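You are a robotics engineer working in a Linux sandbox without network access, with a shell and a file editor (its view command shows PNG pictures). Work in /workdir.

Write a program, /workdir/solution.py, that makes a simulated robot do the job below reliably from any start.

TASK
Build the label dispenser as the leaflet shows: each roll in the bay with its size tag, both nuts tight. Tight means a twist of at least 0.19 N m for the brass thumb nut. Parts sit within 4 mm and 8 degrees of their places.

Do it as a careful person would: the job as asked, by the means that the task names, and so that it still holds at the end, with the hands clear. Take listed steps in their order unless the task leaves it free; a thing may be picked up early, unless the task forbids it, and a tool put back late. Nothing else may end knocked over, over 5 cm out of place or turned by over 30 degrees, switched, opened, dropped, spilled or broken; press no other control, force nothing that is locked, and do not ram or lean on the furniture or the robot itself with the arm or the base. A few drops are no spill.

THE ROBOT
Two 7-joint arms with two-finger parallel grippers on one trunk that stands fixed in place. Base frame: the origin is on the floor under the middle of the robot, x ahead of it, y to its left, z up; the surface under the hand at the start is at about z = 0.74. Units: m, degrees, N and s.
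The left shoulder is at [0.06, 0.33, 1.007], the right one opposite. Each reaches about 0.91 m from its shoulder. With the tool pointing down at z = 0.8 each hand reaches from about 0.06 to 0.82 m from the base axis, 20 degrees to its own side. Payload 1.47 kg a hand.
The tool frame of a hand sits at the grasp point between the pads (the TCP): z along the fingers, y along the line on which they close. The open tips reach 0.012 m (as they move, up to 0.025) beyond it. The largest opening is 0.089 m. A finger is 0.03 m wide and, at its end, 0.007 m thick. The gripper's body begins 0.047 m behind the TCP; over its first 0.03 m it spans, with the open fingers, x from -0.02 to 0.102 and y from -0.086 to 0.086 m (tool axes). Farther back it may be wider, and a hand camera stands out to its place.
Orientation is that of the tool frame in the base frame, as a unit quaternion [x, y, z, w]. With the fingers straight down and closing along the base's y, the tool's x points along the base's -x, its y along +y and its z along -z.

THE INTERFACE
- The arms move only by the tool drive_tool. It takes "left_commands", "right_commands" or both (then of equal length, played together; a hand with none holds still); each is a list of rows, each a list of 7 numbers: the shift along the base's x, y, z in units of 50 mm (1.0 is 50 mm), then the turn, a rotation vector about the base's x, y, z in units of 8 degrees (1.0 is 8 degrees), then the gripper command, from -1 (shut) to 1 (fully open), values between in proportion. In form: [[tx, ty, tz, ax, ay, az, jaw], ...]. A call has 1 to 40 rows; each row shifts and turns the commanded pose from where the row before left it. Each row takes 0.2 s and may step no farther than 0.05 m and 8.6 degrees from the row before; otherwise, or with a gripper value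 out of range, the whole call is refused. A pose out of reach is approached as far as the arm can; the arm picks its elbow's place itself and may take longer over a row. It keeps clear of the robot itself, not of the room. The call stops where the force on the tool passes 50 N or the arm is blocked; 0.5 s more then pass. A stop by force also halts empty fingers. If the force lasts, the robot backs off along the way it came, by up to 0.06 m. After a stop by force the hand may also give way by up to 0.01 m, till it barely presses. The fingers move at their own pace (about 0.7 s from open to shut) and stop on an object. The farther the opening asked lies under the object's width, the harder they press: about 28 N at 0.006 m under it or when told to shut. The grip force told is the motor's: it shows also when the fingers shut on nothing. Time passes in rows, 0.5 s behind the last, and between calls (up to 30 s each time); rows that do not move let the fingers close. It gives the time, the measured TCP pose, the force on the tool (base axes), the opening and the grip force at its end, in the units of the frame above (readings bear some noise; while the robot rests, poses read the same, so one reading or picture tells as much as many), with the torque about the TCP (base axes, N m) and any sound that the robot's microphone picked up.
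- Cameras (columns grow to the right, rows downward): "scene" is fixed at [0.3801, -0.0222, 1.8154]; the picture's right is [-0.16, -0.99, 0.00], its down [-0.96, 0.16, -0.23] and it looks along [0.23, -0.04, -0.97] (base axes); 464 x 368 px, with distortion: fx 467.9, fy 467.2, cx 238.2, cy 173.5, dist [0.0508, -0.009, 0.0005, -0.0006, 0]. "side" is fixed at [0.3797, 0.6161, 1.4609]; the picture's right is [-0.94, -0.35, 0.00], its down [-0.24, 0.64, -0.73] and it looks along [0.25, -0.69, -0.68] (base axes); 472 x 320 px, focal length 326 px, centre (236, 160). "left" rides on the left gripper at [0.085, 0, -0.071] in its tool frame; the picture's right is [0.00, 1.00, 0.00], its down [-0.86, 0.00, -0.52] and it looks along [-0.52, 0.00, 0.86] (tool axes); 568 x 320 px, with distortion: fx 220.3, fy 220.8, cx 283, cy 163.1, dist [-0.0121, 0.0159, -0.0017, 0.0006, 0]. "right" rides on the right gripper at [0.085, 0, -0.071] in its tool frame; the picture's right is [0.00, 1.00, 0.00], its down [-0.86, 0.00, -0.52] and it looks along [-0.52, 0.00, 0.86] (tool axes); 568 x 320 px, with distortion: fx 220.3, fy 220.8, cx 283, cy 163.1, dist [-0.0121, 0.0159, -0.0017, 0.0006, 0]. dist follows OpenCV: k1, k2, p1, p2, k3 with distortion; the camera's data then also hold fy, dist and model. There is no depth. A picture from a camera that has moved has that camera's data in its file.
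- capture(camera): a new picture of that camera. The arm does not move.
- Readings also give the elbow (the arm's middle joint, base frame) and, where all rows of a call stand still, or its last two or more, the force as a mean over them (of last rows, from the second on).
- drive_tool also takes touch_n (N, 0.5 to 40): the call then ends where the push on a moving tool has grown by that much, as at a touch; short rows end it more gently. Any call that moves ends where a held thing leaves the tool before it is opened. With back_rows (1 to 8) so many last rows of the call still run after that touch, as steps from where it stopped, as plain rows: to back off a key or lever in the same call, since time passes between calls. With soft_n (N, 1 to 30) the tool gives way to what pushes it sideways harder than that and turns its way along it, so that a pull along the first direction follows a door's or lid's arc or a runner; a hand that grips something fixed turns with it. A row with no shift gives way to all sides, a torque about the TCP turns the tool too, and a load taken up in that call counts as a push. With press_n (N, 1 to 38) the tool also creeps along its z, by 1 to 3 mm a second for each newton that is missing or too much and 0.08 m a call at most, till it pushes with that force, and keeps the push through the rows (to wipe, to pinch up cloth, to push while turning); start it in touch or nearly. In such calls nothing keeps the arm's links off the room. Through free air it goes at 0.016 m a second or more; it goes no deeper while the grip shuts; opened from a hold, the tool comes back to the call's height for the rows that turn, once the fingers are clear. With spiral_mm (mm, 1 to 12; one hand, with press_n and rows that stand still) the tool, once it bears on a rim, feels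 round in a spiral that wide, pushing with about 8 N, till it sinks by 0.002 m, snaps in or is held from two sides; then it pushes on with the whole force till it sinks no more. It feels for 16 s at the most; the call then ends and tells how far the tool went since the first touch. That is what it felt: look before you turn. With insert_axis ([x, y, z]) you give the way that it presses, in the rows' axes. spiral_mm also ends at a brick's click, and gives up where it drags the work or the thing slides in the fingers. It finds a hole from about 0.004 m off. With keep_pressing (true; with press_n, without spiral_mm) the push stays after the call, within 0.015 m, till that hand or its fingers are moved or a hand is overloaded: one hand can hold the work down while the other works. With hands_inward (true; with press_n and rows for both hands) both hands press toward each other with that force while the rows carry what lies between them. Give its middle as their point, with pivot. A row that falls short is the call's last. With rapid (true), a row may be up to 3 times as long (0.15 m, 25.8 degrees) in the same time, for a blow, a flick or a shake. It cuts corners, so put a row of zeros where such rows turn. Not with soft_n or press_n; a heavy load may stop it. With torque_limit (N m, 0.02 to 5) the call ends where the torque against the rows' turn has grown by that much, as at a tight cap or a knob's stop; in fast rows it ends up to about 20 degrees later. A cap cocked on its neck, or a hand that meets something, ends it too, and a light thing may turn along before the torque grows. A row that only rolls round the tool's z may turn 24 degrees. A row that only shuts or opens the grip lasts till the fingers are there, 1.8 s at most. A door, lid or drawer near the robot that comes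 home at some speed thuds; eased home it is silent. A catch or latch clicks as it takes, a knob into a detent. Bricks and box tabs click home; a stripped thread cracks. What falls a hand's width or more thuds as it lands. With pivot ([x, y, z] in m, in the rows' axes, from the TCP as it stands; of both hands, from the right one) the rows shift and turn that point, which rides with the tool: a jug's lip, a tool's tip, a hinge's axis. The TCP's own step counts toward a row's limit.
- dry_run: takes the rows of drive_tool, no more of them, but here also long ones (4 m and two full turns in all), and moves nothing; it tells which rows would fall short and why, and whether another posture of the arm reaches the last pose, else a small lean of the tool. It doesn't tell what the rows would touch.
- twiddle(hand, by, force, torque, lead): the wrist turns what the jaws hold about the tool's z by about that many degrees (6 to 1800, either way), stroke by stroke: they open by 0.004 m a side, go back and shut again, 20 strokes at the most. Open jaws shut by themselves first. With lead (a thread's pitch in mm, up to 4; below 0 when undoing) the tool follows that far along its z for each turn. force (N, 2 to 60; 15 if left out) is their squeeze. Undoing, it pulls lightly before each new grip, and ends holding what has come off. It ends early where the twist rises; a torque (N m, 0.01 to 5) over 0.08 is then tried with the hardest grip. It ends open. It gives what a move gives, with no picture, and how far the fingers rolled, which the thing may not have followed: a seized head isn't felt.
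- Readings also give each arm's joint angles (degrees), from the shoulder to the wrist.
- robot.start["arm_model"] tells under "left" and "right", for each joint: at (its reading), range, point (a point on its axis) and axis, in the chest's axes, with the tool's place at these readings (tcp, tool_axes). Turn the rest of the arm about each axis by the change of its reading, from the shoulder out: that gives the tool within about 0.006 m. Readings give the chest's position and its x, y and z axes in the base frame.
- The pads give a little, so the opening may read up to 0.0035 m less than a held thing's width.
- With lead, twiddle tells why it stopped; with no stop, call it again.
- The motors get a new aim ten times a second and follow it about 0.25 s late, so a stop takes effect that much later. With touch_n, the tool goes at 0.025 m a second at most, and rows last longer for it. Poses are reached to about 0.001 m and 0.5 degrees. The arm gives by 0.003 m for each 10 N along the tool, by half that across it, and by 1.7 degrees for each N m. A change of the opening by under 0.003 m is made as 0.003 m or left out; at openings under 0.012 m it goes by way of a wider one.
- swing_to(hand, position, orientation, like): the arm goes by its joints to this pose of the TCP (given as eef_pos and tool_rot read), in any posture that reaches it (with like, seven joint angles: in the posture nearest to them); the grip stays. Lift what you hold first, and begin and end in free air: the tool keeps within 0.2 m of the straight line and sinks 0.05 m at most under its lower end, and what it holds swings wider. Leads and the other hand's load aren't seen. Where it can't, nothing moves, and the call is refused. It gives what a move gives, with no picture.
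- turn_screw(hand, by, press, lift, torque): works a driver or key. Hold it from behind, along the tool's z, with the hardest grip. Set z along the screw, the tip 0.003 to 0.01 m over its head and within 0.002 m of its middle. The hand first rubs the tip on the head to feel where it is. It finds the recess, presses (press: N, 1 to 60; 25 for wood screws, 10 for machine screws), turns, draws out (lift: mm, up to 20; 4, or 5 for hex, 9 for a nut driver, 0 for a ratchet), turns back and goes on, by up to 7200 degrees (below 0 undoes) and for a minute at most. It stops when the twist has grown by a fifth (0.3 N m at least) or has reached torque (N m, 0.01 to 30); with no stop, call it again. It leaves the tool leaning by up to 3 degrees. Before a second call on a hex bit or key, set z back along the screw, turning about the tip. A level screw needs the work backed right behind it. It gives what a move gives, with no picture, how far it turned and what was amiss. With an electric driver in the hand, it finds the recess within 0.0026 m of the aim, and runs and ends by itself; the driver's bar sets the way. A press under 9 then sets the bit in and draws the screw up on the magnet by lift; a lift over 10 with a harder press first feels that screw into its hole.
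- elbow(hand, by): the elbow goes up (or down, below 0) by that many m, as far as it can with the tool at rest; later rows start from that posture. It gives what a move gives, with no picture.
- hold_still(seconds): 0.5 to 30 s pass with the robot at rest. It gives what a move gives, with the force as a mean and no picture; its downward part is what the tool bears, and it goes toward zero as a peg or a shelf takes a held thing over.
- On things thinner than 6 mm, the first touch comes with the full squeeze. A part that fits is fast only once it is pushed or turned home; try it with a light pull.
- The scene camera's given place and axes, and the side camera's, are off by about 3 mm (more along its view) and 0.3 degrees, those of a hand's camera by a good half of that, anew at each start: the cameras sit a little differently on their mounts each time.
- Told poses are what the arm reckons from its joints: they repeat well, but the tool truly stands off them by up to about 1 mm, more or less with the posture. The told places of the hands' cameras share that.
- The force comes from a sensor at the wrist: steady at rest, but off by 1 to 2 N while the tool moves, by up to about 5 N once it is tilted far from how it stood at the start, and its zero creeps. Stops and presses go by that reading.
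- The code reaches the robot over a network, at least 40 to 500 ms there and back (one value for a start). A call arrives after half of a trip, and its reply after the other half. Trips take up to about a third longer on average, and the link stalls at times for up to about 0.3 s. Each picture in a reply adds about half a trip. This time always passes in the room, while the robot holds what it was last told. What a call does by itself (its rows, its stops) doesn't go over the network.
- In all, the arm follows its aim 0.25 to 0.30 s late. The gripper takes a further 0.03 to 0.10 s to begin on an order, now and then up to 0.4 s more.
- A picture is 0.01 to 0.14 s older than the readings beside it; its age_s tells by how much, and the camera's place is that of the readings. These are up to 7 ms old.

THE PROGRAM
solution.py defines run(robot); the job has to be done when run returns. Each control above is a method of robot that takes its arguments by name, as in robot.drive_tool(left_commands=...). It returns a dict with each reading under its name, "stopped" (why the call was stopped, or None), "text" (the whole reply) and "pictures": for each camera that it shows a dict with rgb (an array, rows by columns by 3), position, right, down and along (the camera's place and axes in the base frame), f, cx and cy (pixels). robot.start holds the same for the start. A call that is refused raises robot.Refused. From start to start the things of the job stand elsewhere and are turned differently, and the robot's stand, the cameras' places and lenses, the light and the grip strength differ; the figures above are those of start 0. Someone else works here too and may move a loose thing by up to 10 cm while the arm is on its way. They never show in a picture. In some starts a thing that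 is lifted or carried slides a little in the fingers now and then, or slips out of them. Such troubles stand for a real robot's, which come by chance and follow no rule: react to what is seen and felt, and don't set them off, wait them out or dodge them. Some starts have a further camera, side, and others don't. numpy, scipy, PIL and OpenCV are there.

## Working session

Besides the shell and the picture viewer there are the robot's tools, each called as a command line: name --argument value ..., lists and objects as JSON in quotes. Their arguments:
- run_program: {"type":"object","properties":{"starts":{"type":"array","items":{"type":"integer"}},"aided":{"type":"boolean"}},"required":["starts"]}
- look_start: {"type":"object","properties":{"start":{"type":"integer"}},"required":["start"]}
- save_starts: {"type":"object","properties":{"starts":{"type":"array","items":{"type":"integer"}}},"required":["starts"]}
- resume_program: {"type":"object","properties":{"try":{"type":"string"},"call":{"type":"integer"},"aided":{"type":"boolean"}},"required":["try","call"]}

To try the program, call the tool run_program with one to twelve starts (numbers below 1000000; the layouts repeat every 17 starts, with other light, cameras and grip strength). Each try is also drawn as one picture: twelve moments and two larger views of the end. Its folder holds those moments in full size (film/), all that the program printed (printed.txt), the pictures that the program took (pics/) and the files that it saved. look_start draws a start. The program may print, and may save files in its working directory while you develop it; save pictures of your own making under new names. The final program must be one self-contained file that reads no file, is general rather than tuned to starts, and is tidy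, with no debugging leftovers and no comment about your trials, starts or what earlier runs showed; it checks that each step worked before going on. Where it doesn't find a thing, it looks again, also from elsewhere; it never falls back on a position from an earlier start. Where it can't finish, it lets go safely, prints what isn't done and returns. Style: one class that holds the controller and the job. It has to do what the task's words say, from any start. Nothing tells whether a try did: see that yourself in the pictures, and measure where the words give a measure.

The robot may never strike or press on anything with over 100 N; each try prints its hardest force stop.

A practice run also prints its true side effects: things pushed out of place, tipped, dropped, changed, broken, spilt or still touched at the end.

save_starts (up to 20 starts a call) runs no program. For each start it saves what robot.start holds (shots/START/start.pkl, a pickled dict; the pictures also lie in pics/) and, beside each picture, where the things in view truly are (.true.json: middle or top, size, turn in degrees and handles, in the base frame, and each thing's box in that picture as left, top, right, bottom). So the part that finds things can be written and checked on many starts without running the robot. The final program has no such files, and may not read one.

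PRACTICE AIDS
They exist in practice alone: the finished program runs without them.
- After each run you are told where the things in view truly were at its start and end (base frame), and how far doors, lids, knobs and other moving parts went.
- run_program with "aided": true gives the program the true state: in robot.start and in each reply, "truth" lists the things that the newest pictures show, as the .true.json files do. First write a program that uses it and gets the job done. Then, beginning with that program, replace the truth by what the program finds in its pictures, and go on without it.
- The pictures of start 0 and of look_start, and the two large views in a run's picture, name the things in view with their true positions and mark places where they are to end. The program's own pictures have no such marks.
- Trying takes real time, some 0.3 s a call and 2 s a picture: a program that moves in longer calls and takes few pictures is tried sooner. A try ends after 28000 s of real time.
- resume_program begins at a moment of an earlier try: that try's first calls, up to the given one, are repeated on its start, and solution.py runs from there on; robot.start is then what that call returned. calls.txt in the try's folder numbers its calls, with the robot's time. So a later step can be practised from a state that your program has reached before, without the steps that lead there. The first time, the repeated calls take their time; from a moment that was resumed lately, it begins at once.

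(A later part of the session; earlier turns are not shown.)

```bash
cd /workdir && cat src/g_motion.py src/h_look.py
```

```text
# ---------------------------------------------------------------- the controller and the job

HANDS = ('left', 'right')
OTHER = dict(zip(HANDS, HANDS[::-1]))
WIDEST = 89  # mm between the open fingers
TWIST = .26  # N m on a tight nut
PITCH = 1.  # mm
LENS = np.array([85, 0, -70.7]) * MM  # a hand camera's place in its tool frame
LINK = solid([cylinder(2, 75, -40, 380)], step=100)
STAND = solid([box((-200, 165), (-465, 465), (650, 745)), box((-100, 50), (-80, 80), (0, 650))] +
              [cylinder(2, 68, 745, 1000, (60, y)) for y in (330, -330)], step=100)


def downward(yaw, pitch=0.):
    """Tool orientation: fingers down, camera towards the robot; then pitched away from the camera and yawed."""
    return turn(Z, yaw) @ turn(Y, -pitch) @ np.diag([-1., 1, -1])


class Setback(Exception):
    """A step did not go as planned; it can be tried again."""


class Assembler:
    """Drives the robot, keeps track of where the parts are and builds the dispenser."""

    def __init__(self, robot):
        self.robot = robot
        self.state = dict(robot.start)
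        self.rng = np.random.default_rng(0)
        chest = pose(self.state['chest position'], Rotation.from_matrix(np.array(self.state['chest axes']).T).as_matrix())
        self.arms = {hand: make_arm(self.state['arm_model'][hand], chest) for hand in HANDS}
        self.jaw = {hand: WIDEST for hand in HANDS}
        self.held = dict.fromkeys(HANDS)
        self.cast = {}
        self.mount = {camera: np.eye(4) for camera in (*HANDS, 'scene')}
        self.drift = {camera: np.zeros(3) for camera in self.mount}
        self.misreadings, self.lens = {}, {}
        for hand in HANDS:
            camera = camera_pose(self.state['pictures'][hand])
            self.lens[hand] = pose(LENS, self.reading(hand)[:3, :3].T @ camera[:3, :3])
            self.misreadings[hand] = [camera[:3, 3] - apply(self.reading(hand), LENS)]
        self.table = .74
        self.base = Record(kind=make_base(), pose=None)
        self.parts = make_kit()
        for part in self.parts:
            part.pose, part.hold, part.done = None, None, False
        self.boards = np.zeros(MAP_SIZE, np.float32)
        self.wood, self.bare = np.ones(MAP_SIZE // 4, np.uint8), np.zeros(MAP_SIZE // 4, np.uint8)
        self.maps, self.failed = {}, []

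    # ------------------------------------------------------------ readings

    def note(self, reply):
        self.state.update(reply)
        for hand, part in self.held.items():
            if part:
                part.pose = self.tool(hand) @ part.hold
        return reply

    def reading(self, hand):
        return pose(self.state[hand + '_eef_pos'], Rotation.from_quat(self.state[hand + '_tool_rot']).as_matrix())

    def tool(self, hand):
        """A tool's pose: its reading, corrected by what the pictures have shown."""
        return shifted(self.reading(hand), np.median(self.misreadings[hand][-15:], 0) + self.drift[hand])

    def joints(self, hand):
        return np.array(self.state[hand + '_joint angles'])

    def opening(self, hand):
        return min(self.state[hand + '_opening'] / MM, WIDEST)

    def hand(self, hand):
        return hand_model(int(round(self.opening(hand))))

    # ------------------------------------------------------------ what stands in the way

    def lying(self, but=()):
        """The parts that are known to be on the table or in the dispenser."""
        return [p for p in self.parts if p.pose is not None and p.hold is None and not any(p is q for q in but)]

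    def shapes(self, but=()):
        return [(p.kind.model, p.pose, .5 * MM) for p in self.lying(but)]

    def ground(self, margin, but=(), wary=False):
        """Height map, grown by a margin (mm).

        A wary one also allows for holders, for things beside the kit and for loose parts that get moved."""
        parts = self.lying(but) + [self.base] * (self.base.pose is not None)
        key = (wary, b''.join(p.pose.tobytes() for p in parts), self.boards.sum())
        if key not in self.maps:
            ground = self.boards + np.float32(self.table)
            if wary:
                ground[:] = self.table + .11
                if parts:
                    i, j = cells(np.vstack([apply(p.pose, p.kind.model.corners) for p in parts]))
                    ground[:i.max() + 30, max(j.min() - 70, 0):j.max() + 70] = self.table + .025
                for part in (p for p in self.lying(but) if not p.done):
                    corners = apply(part.pose, part.kind.model.corners)
                    i, j = cells(corners)
                    window = ground[max(i.min() - 85, 0):i.max() + 85, max(j.min() - 85, 0):j.max() + 85]
                    window[:] = np.maximum(window, min(corners[:, 2].max(), self.table + .09))
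            for part in parts:
                stamp(ground, part.kind.model, part.pose)
            if self.base.pose is not None:
                stamp(ground, LEAFLET, self.base.pose)
            self.maps = dict(list(self.maps.items())[-3:])
            self.maps[key] = {0: ground}
        levels = self.maps[key]
        if margin not in levels:
            levels[margin] = widened(levels[0], margin)
        return levels[margin]

    def load(self, hand, step):
        """Points (tool frame) on what a hand holds."""
        part = self.held[hand]
        if not part:
            return np.zeros((0, 3))
        points = apply(part.hold, np.vstack([part.kind.model.points, part.kind.model.skin]))
        return points[np.unique(np.round(points / step), axis=0, return_index=True)[1]]

    def in_free_air(self, hand, tools):
        """Which tool poses keep the hand, as it is or opened, and its load well above everything."""
        models = [self.hand(hand)] + [hand_model(WIDEST)] * (not self.held[hand])
        points = np.vstack([m.fingers[::4] for m in models] + [models[-1].body, self.load(hand, 12 * MM)])
        return headroom(self.ground(16, wary=True), tools, points) > 12 * MM

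    def arm_gap(self, hand, joints):
        """For rows of joint angles, how far the arm is from the other one."""
        other = OTHER[hand]
        balls = arm_balls(self.arms[other], self.joints(other)[None], self.load(other, .03))[0]
        if self.held[other]:  # it is about to go down
            balls = np.vstack([balls, balls - [0, 0, .06, 0]])
        return ball_gap(arm_balls(self.arms[hand], joints, self.load(hand, .03)), balls)

    # ------------------------------------------------------------ moving

    def drive(self, hand, target=None, opening=None, step=.03, wait=1, **guard):
        """A straight move and a change of the opening (mm). Tells why it stopped early, if it did."""
        if opening is not None:
            self.jaw[hand] = opening
        jaw = float(np.clip(2 * self.jaw[hand] / WIDEST - 1, -1, 1))
        rows = [[0.] * 6 + [jaw]] * wait
        if target is not None:
            error = gap(self.tool(hand), target)
            count = int(np.clip(max(np.linalg.norm(error[:3]) / step, np.linalg.norm(error[3:]) / (6 * DEG)) + 1, 1, 40 - wait))
            rows = [[*map(float, error / count / np.repeat([.05, 8 * DEG], 3)), jaw]] * count + rows
        return self.note(self.robot.drive_tool(**{hand + '_commands': rows}, **guard))['stopped']

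    def glide(self, hand, target, exact=False, **how):
        """A straight move through free air."""
        for _ in range(3):
            stopped = self.drive(hand, target, **how)
            if stopped:
                raise Setback(stopped)
            if np.linalg.norm(gap(self.tool(hand), target)[:3]) < (.45 * MM if exact else 3 * MM):
                return
        if np.linalg.norm(gap(self.tool(hand), target)[:3]) > 3 * MM:
            raise Setback('the arm falls short')

    def swing(self, hand, target, joints):
        """A move by the joints, in legs short enough to stay on the path that was checked."""
        start = self.joints(hand)
        legs = int(np.abs(joints - start)[:6].max() / 60) + 1
        path = np.linspace(start, joints, legs + 1)[1:]
        target = shifted(target, (self.reading(hand) - self.tool(hand))[:3, 3])
        for T, like in zip([*forward(self.arms[hand], path)[0][:-1], target], path):
            try:
                reply = self.robot.swing_to(hand=hand, position=T[:3, 3].tolist(), like=like.tolist(),
                                            orientation=Rotation.from_matrix(T[:3, :3]).as_quat().tolist())
            except self.robot.Refused as reason:
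                raise Setback(str(reason)) from None
            if self.note(reply)['stopped']:
                raise Setback(reply['stopped'])

    def route(self, hand, target):
        """The shortest way to a pose of the form: straight up, a swing above everything, straight down."""
        arm, lifts = self.arms[hand], np.array([0, .025, .05, .08, .12, .16, .2])
        ends = []
        for T in (self.tool(hand), target):
            poses = np.array([shifted(T, lift * Z) for lift in lifts])
            joints, reached = postures(arm, poses)
            ends.append(Record(poses=poses, joints=joints, good=reached))
        up, down = ends
        up.joints[0], up.good[0] = self.joints(hand), True
        for end in ends:
            end.good = end.good & self.in_free_air(hand, end.poses)
        for i, j in sorted(product(np.flatnonzero(up.good), np.flatnonzero(down.good)), key=lambda k: sum(k) + bool(k[0]) + bool(k[1])):
            path = np.linspace(up.joints[i], down.joints[j], int(np.abs(down.joints[j] - up.joints[i]).max() / 2.5) + 2)
            if self.in_free_air(hand, forward(arm, path)[0]).all():
                room = self.arm_gap(hand, np.vstack([up.joints[:i + 1], path, down.joints[:j + 1]]))
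                return Record(up=up.poses[i] if i else None, over=down.poses[j], joints=down.joints[j], down=j > 0,
                              crowded=room.min() < min(.02, room[0] - .005))
        raise Setback('no free way for the %s hand' % hand)

    def travel(self, hand, target, down=True):
        """Takes a hand to a pose, or without down to the free air above it; the other arm makes way."""
        way = self.route(hand, target)
        if way.crowded and not self.held[OTHER[hand]] and not self.parked(OTHER[hand]):
            self.park(OTHER[hand], yielding=True)
            way = self.route(hand, target)
        if way.crowded:
            raise Setback('the arms are in each other\'s way')
        self.follow(hand, way)
        if way.down and down:
            self.glide(hand, target)

    def follow(self, hand, way):
        if way.up is not None:
            self.glide(hand, way.up)
        self.swing(hand, way.over, way.joints)

    def parking(self, hand):
        side = np.sign(self.arms[hand].points[0, 1])
        return pose([.36, .54 * side, self.table + .25], downward(120 * side))

    def parked(self, hand):
        return np.linalg.norm(gap(self.tool(hand), self.parking(hand))[:3]) < .01

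    def park(self, hand, yielding=False):
        """Takes a hand aside. If it would brush the other arm, it first backs straight away from it."""
        if self.parked(hand):
            return
        if not yielding:
            return self.travel(hand, self.parking(hand))
        way = self.route(hand, self.parking(hand))
        if way.crowded:
            away = unit((self.tool(hand) - self.tool(OTHER[hand]))[:3, 3] * [1, 1, 0])
            self.glide(hand, shifted(self.tool(hand), .08 * away + .04 * Z))
            way = self.route(hand, self.parking(hand))
        if way.crowded:
            raise Setback('the arms are in each other\'s way')
        self.follow(hand, way)

    # ------------------------------------------------------------ looking

    def true_pose(self, view):
        return shifted(view.told, self.drift[view.camera]) @ self.mount[view.camera]

    def look(self, camera):
        """A new picture, with the robot's own parts noted as things that hide others."""
        picture = self.robot.capture(camera=camera)['pictures'][camera]
        if camera not in self.cast:
            self.cast[camera] = colour_cast(picture)
        view = make_view(picture, self.cast[camera])
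        view.camera = camera
        view.pose = self.true_pose(view)
        if camera in HANDS:
            self.misreadings[camera].append(view.told[:3, 3] - apply(self.reading(camera), LENS))
        view.blockers.append((STAND, np.eye(4), 0))
        for hand in HANDS:
            own = hand == camera
            view.blockers.append((self.hand(hand).seen if own else self.hand(hand).whole, self.tool(hand), (1 if own else 2) * MM))
            points = forward(self.arms[hand], self.joints(hand)[None])[1][0]
            for a, b in () if own else ((0, 3), (3, 5)):
                R = Rotation.align_vectors([points[b] - points[a]], [Z])[0].as_matrix()
                view.blockers.append((LINK, pose(points[a], R), 0))
        return view

    def viewpoints(self, hand, points, distance, hiding=(), earlier=(), facing=None):
        """Tool poses, the best first, from which a hand's camera sees points well.

        earlier: places that they were seen from; facing: a line to look along, if possible."""
        centre = points.mean(0)
        aim = self.lens[hand][:3, :3] @ unit(np.array([0, -.15, 1]))
        tools = np.array([pose(centre - R @ (self.lens[hand][:3, 3] + distance * far * aim), R)
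                          for R in (downward(yaw, pitch) for yaw in range(0, 360, 20) for pitch in (-25, -5, 15, 35))
                          for far in (1, 1.3, 1.7)])
        joints, good = postures(self.arms[hand], tools)
        good[good] = self.in_free_air(hand, tools[good])
        if self.held[OTHER[hand]]:
            good[good] = self.arm_gap(hand, joints[good]) > .04
        tools, joints = tools[good], joints[good]
        eyes = (tools @ self.lens[hand])[:, :3, 3]
        lines = unit(eyes - centre)
        cost = np.linalg.norm(eyes - centre, axis=1) / distance * .7 + np.abs(joints - self.joints(hand)).sum(1) / 900
        for eye in earlier:
            cost += 6 * np.maximum(lines @ unit(eye - centre) - .6, 0)
        if facing is not None:
            cost += 2 * (1 - np.abs(lines @ facing))
        near = [(m, inverse(T), grow) for m, T, grow in hiding if np.linalg.norm(T[:3, 3] - centre) < m.radius + .25]
        order = cost.argsort()[:40]
        for k in order:
            hidden = np.zeros(len(points), bool)
            for model, back, grow in near + [(hand_model(WIDEST).seen, inverse(tools[k]), 2 * MM)]:
                hidden |= blocked(model, apply(back, eyes[k]), apply(back, points), grow)
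            local = apply(inverse(tools[k] @ self.lens[hand]), points)
            hidden |= (np.abs(local[:, :2]) > local[:, 2:] * [1.2, .68]).any(1)
            cost[k] += 3 * hidden.mean()
        return tools[sorted(order, key=lambda k: cost[k])]

    def turn_to(self, hand, points, distance, **wishes):
        """Moves a hand to where its camera sees points."""
        for T in self.viewpoints(hand, points, distance, **wishes)[:6]:
            try:
                self.travel(hand, T)
            except Setback:
                continue
            if self.jaw[hand] < WIDEST:
                self.drive(hand, opening=WIDEST)
            return
        raise Setback('the %s hand finds no place to look from' % hand)

    def look_at(self, hand, points, distance, **wishes):
        self.turn_to(hand, points, distance, **wishes)
        return self.look(hand)

    def nearer_hand(self, position):
        return min(HANDS, key=lambda hand: np.linalg.norm(position - self.arms[hand].points[0]))

    def rough_base(self, view):
        """The base's pose by one picture, if it shows there."""
        kind, masks = self.base.kind, [open_pixels(view, [])]
        spread = np.array([8 * MM, 8 * MM, 1e-6, 1e-6, 1e-6, 3 * DEG])
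        guesses = resting_poses(kind, [view], masks, [self.table], ((.6, 0), (.3, .5)), self.rng)
        guesses = [T @ pose(rotation=turn(Z, a)) for T in best_poses(kind, [view], masks, guesses, spread, self.rng, 2)
                   for a in (0, 180)]
        fits = [refine(kind, [view], shaken(kind, [view], T, [], spread * .7, self.rng), [], spread) for T in guesses]
        fit = max(fits, key=lambda fit: fit.quality, default=None)
        if fit and fit.colour > .6 and fit.edges > .55:
            return fit.pose

    def find_base(self):
        """Finds the base, from the scene camera or else from a hand, and looks at it closely with both hands."""
        for hand in HANDS:
            self.park(hand)
        self.base.pose = self.rough_base(self.look('scene'))
        for hand, y in product(HANDS, (0, .15, -.15)):
            if self.base.pose is None:
                self.base.pose = self.rough_base(self.look_at(hand, np.array([[.55, y, self.table]]), .3))
        if self.base.pose is None:
            raise Setback('the base is nowhere to be seen')
        corners = apply(self.base.pose, np.array(list(product((-.08, 0, .08), (-.14, 0, .14), (.01,)))))
        views = []
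        for hand in HANDS[::-1]:
            for _ in range(3):
                views.append(self.look_at(hand, corners, .24, earlier=[v.pose[:3, 3] for v in views if v.camera == hand]))
        self.calibrate(views)
        return views

    def calibrate(self, views):
        """Fits the base's pose and the cameras' seats to the pictures of the base and of the fingers."""
        kind, fingers = self.base.kind, fingertip_model(self.opening('left'))
        own = []
        for hand in HANDS:
            seat, eye = inverse(self.lens[hand]), self.lens[hand][:3, 3]
            keep = fingers.points[:, 2] > fingers.corners[:, 2].max() - 27 * MM
            keep &= ~blocked(fingers, eye, 2 * fingers.points - eye, -.25 * MM)
            terms = [(view, fingers.points[keep][k::2], fingers.tangents[keep][k::2])
                     for k, view in zip((0, 1, 0), (v for v in views if v.camera == hand))]
            x = align(terms, lambda x: [inverse(twist(x)) @ seat] * len(terms), [2 * MM] * 3 + [.17 * DEG] * 3,
                      (7, 6, 5, 4, 3, 3, 2, 2, 1.5, 1, 1, .7))[0]
            self.mount[hand] = twist(x)
            own += terms
        for view in views:
            view.pose = self.true_pose(view)

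        spread = np.array([4 * MM, 4 * MM, 2 * MM, 1e-6, 1e-6, .7 * DEG])
        guesses = [shaken(kind, views, self.base.pose, [], spread * k, self.rng) for k in (1, 1.5, 2, 2)]
        fit = max((refine(kind, views, T, [], spread) for T in guesses), key=lambda fit: fit.edges)
        if fit.edges < .45:
            raise Setback('the base does not show clearly')

        terms = [(view, *visible_edges(view, kind.model, fit.pose, [], 2)) for view in views] + own

        def unpack(x):
            return (nudged(fit.pose, x[:6]), dict(zip(HANDS, x[6:12].reshape(2, 3))),
                    {hand: self.mount[hand] @ twist(d) for hand, d in zip(HANDS, x[12:24].reshape(2, 6))})

        def transforms(x):
            base, drift, mount = unpack(x)
            cameras = [nudged(shifted(v.told, drift[v.camera]) @ mount[v.camera], d) for v, d in zip(views, x[24:].reshape(-1, 6))]
            return ([inverse(camera) @ base for camera in cameras] +
                    [inverse(self.lens[v.camera] @ mount[v.camera]) for v, _, _ in own])

        x = align(terms, transforms, np.r_[spread, [.5 * MM] * 6, ([1.5 * MM] * 3 + [.17 * DEG] * 3) * 2,
                                          ([.3 * MM] * 3 + [.035 * DEG] * 3) * len(views)])[0]
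        self.base.pose, drift, mount = unpack(x)
        self.drift.update(drift)
        self.mount.update(mount)
        self.table = self.base.pose[2, 3]
        for view in views:
            view.pose = self.true_pose(view)

    def scan(self, areas, distance, rounds=2, views=()):
        """Pictures of areas (centre, half sizes) of the table, each from several sides."""
        new = []
        for centre, half in areas:
            points = centre + np.array(list(product((-1, 0, 1), (-1, 0, 1), (0,)))) * [*half, 0]
            hand = self.nearer_hand(centre)
            earlier = [v.pose[:3, 3] for v in views if angle(v.pose[:3, 2], centre - v.pose[:3, 3]) < 25]
            for _ in range(rounds):
                try:
                    new.append(self.look_at(hand, points, distance, earlier=earlier))
                    earlier.append(new[-1].pose[:3, 3])
                except Setback:
                    break
        return new

    def table_areas(self):
        """The table round the base, in pieces that fit into one picture."""
        spots = [(x, y) for y in (-.3, .31) for x in (-.15, .03)] + [(-.17, 0)]
        return [(apply(self.base.pose, [x, y, .02]), (.1, .13)) for x, y in spots]

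    def map_table(self, views):
        """Notes where the trays are, and where table and trays are bare and smooth."""
        x, y = np.meshgrid(*(np.arange(2, n, 4) + corner for n, corner in zip(MAP_SIZE, MAP_CORNER)), indexing='ij')
        middle, half = self.work_area()
        inside = (np.abs(x * MM - middle[0]) < half[0]) & (np.abs(y * MM - middle[1]) < half[1])
        points = np.c_[x[inside] * MM, y[inside] * MM, np.full(inside.sum(), self.table + 7 * MM)]
        known = [(model, T, 2 * MM) for model, T, _ in self.shapes() + self.fixed_shapes()]
        sums = np.zeros((3, len(points)))
        for view in views:
            rays = points - view.pose[:3, 3]
            weight = np.maximum(-unit(rays)[:, 2] - .3, 0) / (rays ** 2).sum(1) * in_sight(view, points, known)
            pixels = project(view, apply(inverse(view.pose), points))
            slope = np.sqrt(sum(sample(image, pixels) ** 2 for image in view.slope).sum(1))
            sums += weight * [np.ones(len(points)), sample(view.colours[COLOURS.index('wood')], pixels) / 255, np.minimum(slope, .06)]
        seen = sums[0] > 1
        for grid, values in ((self.wood, sums[1] > .3 * sums[0]), (self.bare, sums[2] < .022 * sums[0])):
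            grid[inside] = np.where(seen, values, grid[inside])
        trays = cv2.morphologyEx(self.wood, cv2.MORPH_OPEN, np.ones((2, 2)))
        trays = cv2.morphologyEx(trays, cv2.MORPH_CLOSE, np.ones((5, 5)))
        self.boards = np.kron(trays, np.full((4, 4), 8 * MM, np.float32))

    # ------------------------------------------------------------ finding the parts

    def work_area(self):
        """Middle and half sizes of the table's part that the kit is spread over."""
        return apply(self.base.pose, -.02 * X), (.235, .59)

    def fixed_shapes(self):
        return [(self.base.kind.model, self.base.pose, .2 * MM), (LEAFLET, self.base.pose, 0)]

    def fit(self, part, views, T, spread, frame=np.eye(3), slide=.012):
        """Fits a part to the pictures, from a pose that is known within spread (along the frame's axes)."""
        kind, known = part.kind, self.shapes([part]) + self.fixed_shapes()
        views = [dulled(view) for view in views] if kind.glossy else views
        fits = []
        for start in (T, shaken(kind, views, T, known, spread, self.rng, frame)):
            if kind.model.radius > .1:
                start = slid(kind, views, refine(kind, views, start, known, spread, frame, ((2, 1.5, 1),)).pose, known, slide)
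            fits.append(refine(kind, views, start, known, 2 * spread, frame))
        return max(fits, key=lambda fit: fit.quality)

    def fit_loose(self, part, views, T, slide=.012):
        """Fits a part that lies about; a round one is also tried the other way round."""
        swing = min(7 * DEG, 2.5 * MM / part.kind.model.radius)
        spread = np.array([2 * MM, 2 * MM, 1.5 * MM, swing / 3, swing / 3, swing])
        fit = self.fit(part, views, T, spread, slide=slide)
        if len(part.kind.symmetries) == 24:
            flipped = self.fit(part, views, fit.pose @ pose(rotation=turn(X, 180)), spread)
            return max(fit, flipped, key=lambda fit: fit.quality)
        return fit

    def search(self, part, views, area=None, on_base=False):
        """Looks for a part in pictures, leaving out what other parts account for. Tells whether it is there."""
        kind = part.kind
        masks = [open_pixels(view, self.shapes([part]) + self.fixed_shapes()[on_base:]) for view in views]
        levels = self.table + np.array([0, 8, 8, 16] + [8, 21, 28, 38, 62] * on_base) * MM
        guesses = resting_poses(kind, views, masks, levels, area or self.work_area(), self.rng)
        swing = min(25 * DEG, 8 * MM / kind.model.radius)
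        spread = np.array([6 * MM, 6 * MM, 2 * MM, swing / 3, swing / 3, swing])
        best = None
        for T in best_poses(kind, views, masks, guesses, spread, self.rng, 5):
            fit = self.fit_loose(part, views, T, .045)
            if convincing(fit) and (not best or fit.quality > best.quality):
                best = fit
            if best and best.edges > .64 and best.colour > .6:
                break
        if best:
            part.pose = best.pose
        return bool(best)

    def survey(self):
        """Finds the base, the parts and the trays. What doesn't show is looked for again from other sides."""
        views = self.find_base()
        order = ('roll', 'red strip', 'divider', 'cheek', 'silver strip', 'roller', 'tag', 'nut')
        for rounds in (2, 1, 1):
            views += self.scan(self.table_areas(), .24, rounds, views)
            for name, part in product(order, self.parts):
                if part.kind.name.endswith(name) and part.pose is None:
                    self.search(part, views)
            if len(self.lying()) == len(self.parts):
                break
        self.map_table(views)
```

```bash
cd /workdir && cat src/i_plan.py src/j_act.py
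```

```text
    # ------------------------------------------------------------ planning

    def seat(self, part):
        """Where a part is to end up."""
        return self.base.pose @ part.seat

    def release_pose(self, part):
        """Where a part is let go to get into its seat."""
        return shifted(self.seat(part), part.kind.drop * Z)

    def stances(self, hand, part, T, grips, tilt, but=()):
        """The tool poses in which a hand that comes straight down can take or leave a part at T.

        Each has its grip's number, the opening to use, the joint angles and a cost."""
        kind = part.kind
        tools = ((settled(kind, T) @ kind.symmetries)[:, None] @ grips.poses).reshape(-1, 4, 4)
        slant, lean = (np.arccos(np.clip(value, -1, 1)) / DEG for value in (-tools[:, 2, 2], np.hypot(*tools[:, :2, 1].T)))
        index = np.flatnonzero((slant < tilt) & (lean < 32))
        tools, grip = tools[index], index % len(grips.poses)
        own = np.zeros(MAP_SIZE, np.float32)
        stamp(own, kind.model, T)
        cost, opening = np.full(len(tools), np.inf), np.zeros(len(tools), int)
        for play, margin, toll in ((6, 4, 0), (3, 4, .6), (6, 2, 1.5), (3, 2, 2)):
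            wide = int(np.clip(grips.width + 2 * play, 13, WIDEST))
            left = np.flatnonzero(np.isinf(cost))
            ground = self.ground(margin, [part, *but])
            for heights, points in ((ground, hand_model(wide).fingers), (ground, hand_model(grips.width).fingers),
                                    (own, hand_model(wide - 3).fingers), (own, hand_model(wide).body),
                                    (self.ground(margin + 2, [part, *but]), hand_model(wide).body)):
                left = left[headroom(heights, tools[left], points) > MM]
            cost[left], opening[left] = toll, wide
        cost += grips.costs[grip] / 2 + (slant[index] / 40) ** 2 + (lean[index] / 20) ** 2
        for bad in self.failed:
            cost += 2 * ((np.linalg.norm(tools[:, :3, 3] - bad[:3, 3], axis=1) < .012) &
                         (np.abs(tools[:, :3, 1] @ bad[:3, 1]) > .9))
        keep = np.flatnonzero(np.isfinite(cost))
        joints = np.zeros((len(tools), 7))
        for lift in (.12, 0):
            if len(keep):
                joints[keep], reached = postures(self.arms[hand], [shifted(tool, lift * Z) for tool in tools[keep]])
                keep = keep[reached]
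        cost += .6 * np.linalg.norm(T[:3, 3] - self.arms[hand].points[0]) - .3 + np.abs(joints[:, 6]) / 900 + np.maximum(60 - joints[:, 3], 0) / 40
        return Record(tools=tools[keep], grip=grip[keep], opening=opening[keep], joints=joints[keep], cost=cost[keep])

    def plan(self, part, start, goal, but=(), memo=None):
        """The best way for one hand to take a part from one pose to another, if there is one."""
        memo = {} if memo is None else memo

        def stances(hand, T, tilt):
            key = hand, T.tobytes(), tilt
            if key not in memo:
                memo[key] = self.stances(hand, part, T, part.kind.grips, tilt, but)
            return memo[key]

        best = None
        for tilt, enough in ((18, 1.6), (38, 2.6), (66, np.inf)):
            for hand in HANDS:
                take = stances(hand, start, tilt)
                if not len(take.tools):
                    continue
                leave = stances(hand, goal, tilt)
                i, j = np.nonzero(take.grip[:, None] == leave.grip)
                cost = take.cost[i] + leave.cost[j] + np.abs(take.joints[i] - leave.joints[j]).sum(1) / 600
                if len(cost) and (not best or cost.min() < best.cost):
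                    i, j = i[cost.argmin()], j[cost.argmin()]
                    grip = part.kind.grips.poses[take.grip[i]]
                    best = Record(part=part, hand=hand, cost=cost.min(), grip=grip, aside=False,
                                  start=take.tools[i] @ inverse(grip), goal=leave.tools[j] @ inverse(grip),
                                  openings=(take.opening[i], leave.opening[j]))
            if best and best.cost < enough:
                break
        return best

    def clear_spots(self, part, near):
        """A few bare, level places beside the base and well away from all parts, the nearest first."""
        ground = self.ground(0, [part])[2::4, 2::4]
        level = cv2.morphologyEx(ground, cv2.MORPH_GRADIENT, np.ones((2, 2))) < MM
        room, apart = (4 * MM * cv2.distanceTransform(np.uint8(free), cv2.DIST_L2, 3)
                       for free in (level & (cv2.medianBlur(self.bare, 3) > 0), ground < self.table + .01))
        size = part.kind.model.radius
        i, j = np.nonzero((room > .45 * size + .008) & (apart > size + .012))
        spots = np.c_[(np.c_[i, j] * 4 + 2 + MAP_CORNER) * MM, ground[i, j]]
        cost = np.linalg.norm(spots - near, axis=1) - 2 * np.minimum(apart[i, j], size + .05) - 3 * np.minimum(room[i, j], .035)
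        cost[apply(inverse(self.base.pose), spots)[:, 0] > .09] = np.inf
        found = []
        while len(found) < 6 and np.isfinite(cost).any():
            found.append(spots[cost.argmin()])
            cost[np.linalg.norm(spots - found[-1], axis=1) < .07] = np.inf
        return found

    def plan_aside(self, part, near):
        """The best way to set a round part down at a clear spot from which it can go on to its seat."""
        kind, best, memo = part.kind, None, {}
        turns = [(kind.rests[0], 0)] + [(R, yaw) for R in kind.rests[:2] for yaw in range(0, 360, 90) if abs(R[2, 2]) < .5]
        for k, spot in enumerate(self.clear_spots(part, near) if kind.round else ()):
            for rest, yaw in turns:
                R = self.base.pose[:3, :3] @ turn(Z, yaw) @ rest
                goal = pose(spot - (kind.model.corners @ R[2]).min() * Z, R)
                first = self.plan(part, part.pose, goal, memo=memo)
                second = first and self.plan(part, goal, self.release_pose(part), memo=memo)
                if second and (not best or first.cost + second.cost < best.total):
                    best, first.total, first.aside = first, first.cost + second.cost, True
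            if best and best.total < 3 + 2 * k:
                break
        return best

    def neighbours(self, part, position, within):
        """The other loose parts near a place, the nearest first."""
        def distance(other):
            return depth(other.kind.model, apply(inverse(other.pose), [position]))[0]

        return sorted((p for p in self.lying([part]) if not p.done and distance(p) < within), key=distance)

    def make_room(self, roll, place):
        """The move that takes a roll further from a place."""
        return self.plan_aside(roll, roll.pose[:3, 3] + .15 * unit(roll.pose[:3, 3] - place))

    def next_move(self, part):
        """What to do about a part: take it to its seat, take a roll out of its way, or set it down elsewhere."""
        goal, place = self.release_pose(part), part.pose[:3, 3]
        move = self.plan(part, part.pose, goal)
        cost = move.cost if move else np.inf
        if cost > 2.6:
            for other in self.neighbours(part, place, .1) + self.neighbours(part, goal[:3, 3], .1):
                freed = other.kind.name.endswith('roll') and self.plan(part, part.pose, goal, [other])
                aside = freed and freed.cost < cost - 1.4 and self.make_room(other, place)
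                if aside:
                    return aside
        aside = cost > 4 and self.plan_aside(part, (place + goal[:3, 3]) / 2)
        if aside and aside.total + 1 < cost:
            return aside
        if not move:
            raise Setback('no hand can get at the %s' % part.kind.name)
        return move

    # ------------------------------------------------------------ finding a part again

    def outline(self, part):
        corners = part.kind.model.corners
        return apply(part.pose, corners[spread_out(corners, 8)])

    def close_views(self, part, count=2, earlier=()):
        """Pictures of a part from several sides."""
        hand, views = self.nearer_hand(part.pose[:3, 3]), []
        for _ in range(count):
            views.append(self.look_at(hand, self.outline(part), .135 + .5 * part.kind.model.radius, hiding=self.shapes([part]),
                                      earlier=[view.pose[:3, 3] for view in (*earlier, *views)]))
        return views

    def fit_closely(self, part, views):
        """Fits a part near its noted pose. One that is too small to tell from afar is tried in all ways to lie."""
        kind, guesses = part.kind, [part.pose]
        if kind.round and kind.model.radius < .02:
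            place = self.fit_loose(part, views, part.pose).pose[:3, 3]
            guesses += [pose(place)] + [pose(place, turn(Z, yaw) @ kind.rests[1]) for yaw in range(0, 180, 20)]
        return max((self.fit_loose(part, views, T) for T in guesses), key=lambda fit: fit.quality)

    def locate(self, part):
        """Looks closely at a part. If it is not where it was, searches round that place and then the whole table."""
        views = []
        for attempt in range(4):
            if part.pose is not None:
                close = self.close_views(part, earlier=views[-2:] if attempt else ())
                fit = self.fit_closely(part, close)
                if convincing(fit):
                    part.pose = fit.pose
                    return close
                views += close
                area = np.r_[part.pose[:2, 3], self.table + .02], (.16, .16)
                if self.search(part, views, area, on_base=True):
                    continue
                views += self.scan([area], .27, 3, views)
                if self.search(part, views, area, on_base=True):
                    continue
            views += self.scan(self.table_areas() + [(apply(self.base.pose, .02 * Z), (.1, .15))], .24, 2, views)
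            self.search(part, views, on_base=True)
        raise Setback('the %s is nowhere to be seen' % part.kind.name)

    def review(self, part, views):
        """Makes sure that the loose parts round a part are still where they were."""
        for other in self.neighbours(part, part.pose[:3, 3], .1):
            fit = self.fit_loose(other, views, other.pose)
            if fit.seen > .9 and (not convincing(fit) or np.linalg.norm(gap(other.pose, fit.pose)[:3]) > .005):
                self.locate(other)

    # ------------------------------------------------------------ taking and leaving

    def lower(self, hand, target, force=4.5):
        """Goes down to a pose by feel. Tells how far short of it the hand has touched something."""
        last = shifted(target, .006 * Z)
        if self.tool(hand)[2, 3] < last[2, 3] + .003 or not self.drive(hand, last, step=.0035, wait=0, touch_n=force):
            self.drive(hand, target, step=.0015, wait=0, touch_n=force)
        return self.tool(hand)[2, 3] - target[2, 3]

    def rise(self, hand, height):
        """Draws a hand straight up, gently at first."""
        stopped = self.drive(hand, shifted(self.tool(hand), height * Z), step=.005, wait=0, touch_n=14)
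        if stopped:
            raise Setback(stopped)

    def gripping(self, hand, part):
        width = part.kind.grips.width
        return max(width - 5, 1.2) < self.opening(hand) < width + 2.5

    def check_hold(self, hand):
        if not self.gripping(hand, self.held[hand]):
            raise Setback('the %s has slipped out of the fingers' % self.held[hand].kind.name)

    def pick(self, move, views):
        """Takes a part, after a last look from above it."""
        hand, part, kind = move.hand, move.part, move.part.kind
        self.travel(hand, move.start @ move.grip, down=False)
        self.drive(hand, opening=move.openings[0], wait=2)
        view = self.look(hand)
        fit = self.fit_loose(part, views + [view], part.pose)
        known = self.shapes([part]) + self.fixed_shapes()
        last = judge(kind, [view], fit.pose, known)
        if last.seen > .15 and last.quality < .15 or outline_gap(kind, fit.pose, part.pose) > .012:
            raise Setback('the %s has been moved' % kind.name)
        own = [dulled(view) if kind.glossy else view]
        T = refine(kind, own, fit.pose, known, [.4 * MM] * 2 + [1e-6] * 4, reaches=((1.5, 1.2, 1, .8),)).pose
        across = (move.start @ move.grip)[:3, 1]
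        T = shifted(fit.pose, across * np.clip(across @ (T - fit.pose)[:3, 3], -2 * MM, 2 * MM))
        move.start = nearest_twin(kind, settled(kind, T), move.start)
        target = move.start @ move.grip
        self.glide(hand, shifted(target, (self.tool(hand) - target)[2, 3] * Z), exact=True)
        if self.lower(hand, target) > 2.5 * MM:
            self.failed.append(target)
            raise Setback('the fingers touch something on the way to the %s' % kind.name)
        hold = inverse(move.grip)
        hold[[0, 2], 3] = (inverse(self.tool(hand)) @ move.start)[[0, 2], 3]
        self.drive(hand, opening=0)
        if not self.gripping(hand, part):
            self.failed.append(target)
            self.drive(hand, opening=move.openings[0])
            raise Setback('the fingers miss the %s' % kind.name)
        self.held[hand], part.hold = part, hold
        self.rise(hand, .03)
        self.check_hold(hand)

    def watch(self, hand):
        """Takes the free hand to where it sees the side of what a hand holds. Tells which cameras see that now."""
        part = self.held[hand]
        hiding = self.shapes() + [(self.hand(hand).whole, self.tool(hand), 0)]
        try:
            self.turn_to(OTHER[hand], self.outline(part), .17 + .4 * part.kind.model.radius, hiding=hiding,
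                         facing=self.tool(hand)[:3, 1])
        except Setback:
            return [hand]
        return HANDS

    def steady_views(self, cameras):
        """Pictures whose places are corrected by the base."""
        views = [self.look(camera) for camera in cameras]
        parts = [(p.kind.model, p.pose, 1.5 * MM) for p in self.parts if p.pose is not None]
        for view in views:
            anchor(view, self.base, parts)
        return views

    def measure_hold(self, hand, cameras):
        """Finds how a part really sits in the fingers. Tells how far that is from what was thought."""
        self.check_hold(hand)
        part, tool, views = self.held[hand], self.tool(hand), self.steady_views(cameras)
        kind, frame = part.kind, tool[:3, :3]
        known = self.shapes() + self.fixed_shapes()
        views = [dulled(view) for view in views] if kind.glossy else views
        spread = np.array([1.5 * MM, .7 * MM, 1.5 * MM, .2 * DEG, 1.5 * DEG, .2 * DEG])
        best = refine(kind, views, part.pose, known, spread, frame, ((2, 1.5, 1.2), (1, .8, .7)))
        for shift, swing in ((2, 2), (5, 5), (8, 14)):
            T = shaken(kind, views, part.pose, known, [shift * MM, 0, shift * MM, 0, swing * DEG, 0], self.rng, frame)
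            fit = refine(kind, views, T, known, spread, frame)
            if kind.model.radius > .1:
                fit = refine(kind, views, slid(kind, views, fit.pose, known, 3 * shift * MM), known, spread, frame)
            if fit.edges > best.edges + .04 and fit.colour > best.colour - .05:
                best = fit
        if best.edges < .35:
            return 0
        error = gap(part.pose, best.pose)
        pitch = error[3:] @ frame[:, 1]
        if abs(pitch) * kind.model.radius < MM:
            error[3:] -= pitch * frame[:, 1]
        part.pose = nudged(part.pose, error)
        part.hold = inverse(tool) @ part.pose
        return np.linalg.norm(error[:3]) + np.linalg.norm(error[3:]) * kind.model.radius

    def let_go(self, hand, opening):
        part = self.held[hand]
        self.held[hand] = part.hold = None
        self.drive(hand, opening=opening, wait=2)

    def set_down(self, hand, goal, opening):
        """Lowers a held part till it rests, and leaves it there."""
        part = self.held[hand]
        self.travel(hand, goal @ inverse(part.hold), down=False)
        self.check_hold(hand)
        self.lower(hand, shifted(goal, -.012 * Z) @ inverse(part.hold), 3.5)
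        self.let_go(hand, opening)
        self.rise(hand, .03)

    def insert(self, hand, goal, opening):
        """Lowers a held part into its seat and leaves it there. Tells which cameras see it."""
        part = self.held[hand]

        def tool(height):
            return shifted(goal, height * Z) @ inverse(part.hold)

        hover = part.kind.entry + .005
        self.travel(hand, tool(hover), down=False)
        self.check_hold(hand)
        if self.lower(hand, tool(hover + .004)) > 2 * MM:
            self.rise(hand, .02)
        cameras = self.watch(hand)
        for attempt in range(6):
            for _ in range(3):
                change = self.measure_hold(hand, cameras)
                self.glide(hand, tool(max(hover, part.pose[2, 3] - goal[2, 3])), exact=True, step=.01)
                if change < 2 * MM:
                    break
            aside = attempt // 2 * .6 * MM * turn(Z, 137 * attempt) @ X
            self.glide(hand, shifted(tool(hover), aside), exact=True, step=.01)
            if self.lower(hand, shifted(tool(-1.5 * MM), aside), 8 + attempt) < 4 * MM:
                self.let_go(hand, opening)
                self.rise(hand, .04)
                return cameras
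            self.check_hold(hand)
            self.rise(hand, goal[2, 3] + hover + .006 - part.pose[2, 3])
        raise Setback('the %s does not go into its seat' % part.kind.name)

    def carry(self, move, views):
        """Makes a planned move. A part that won't go where it should is put back where it came from."""
        hand, part = move.hand, move.part
        try:
            self.pick(move, views)
            return (self.set_down if move.aside else self.insert)(hand, move.goal, move.openings[1])
        except Setback:
            if self.held[hand] and self.gripping(hand, part):
                self.set_down(hand, move.start, move.openings[0])
            raise

    def recover(self):
        """Opens the hands after a setback, low down if one still holds something, and draws them clear."""
        for hand, part in self.held.items():
            if part:
                if self.gripping(hand, part):
                    self.lower(hand, shifted(self.tool(hand), -.3 * Z))
                self.let_go(hand, min(max(part.kind.grips.width + 12, 20), WIDEST))
                part.pose = shifted(part.pose, (self.table + .025 - part.pose[2, 3]) * Z)
            if not self.in_free_air(hand, self.tool(hand)[None])[0]:
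                self.drive(hand, shifted(self.tool(hand), .05 * Z), step=.01)
```

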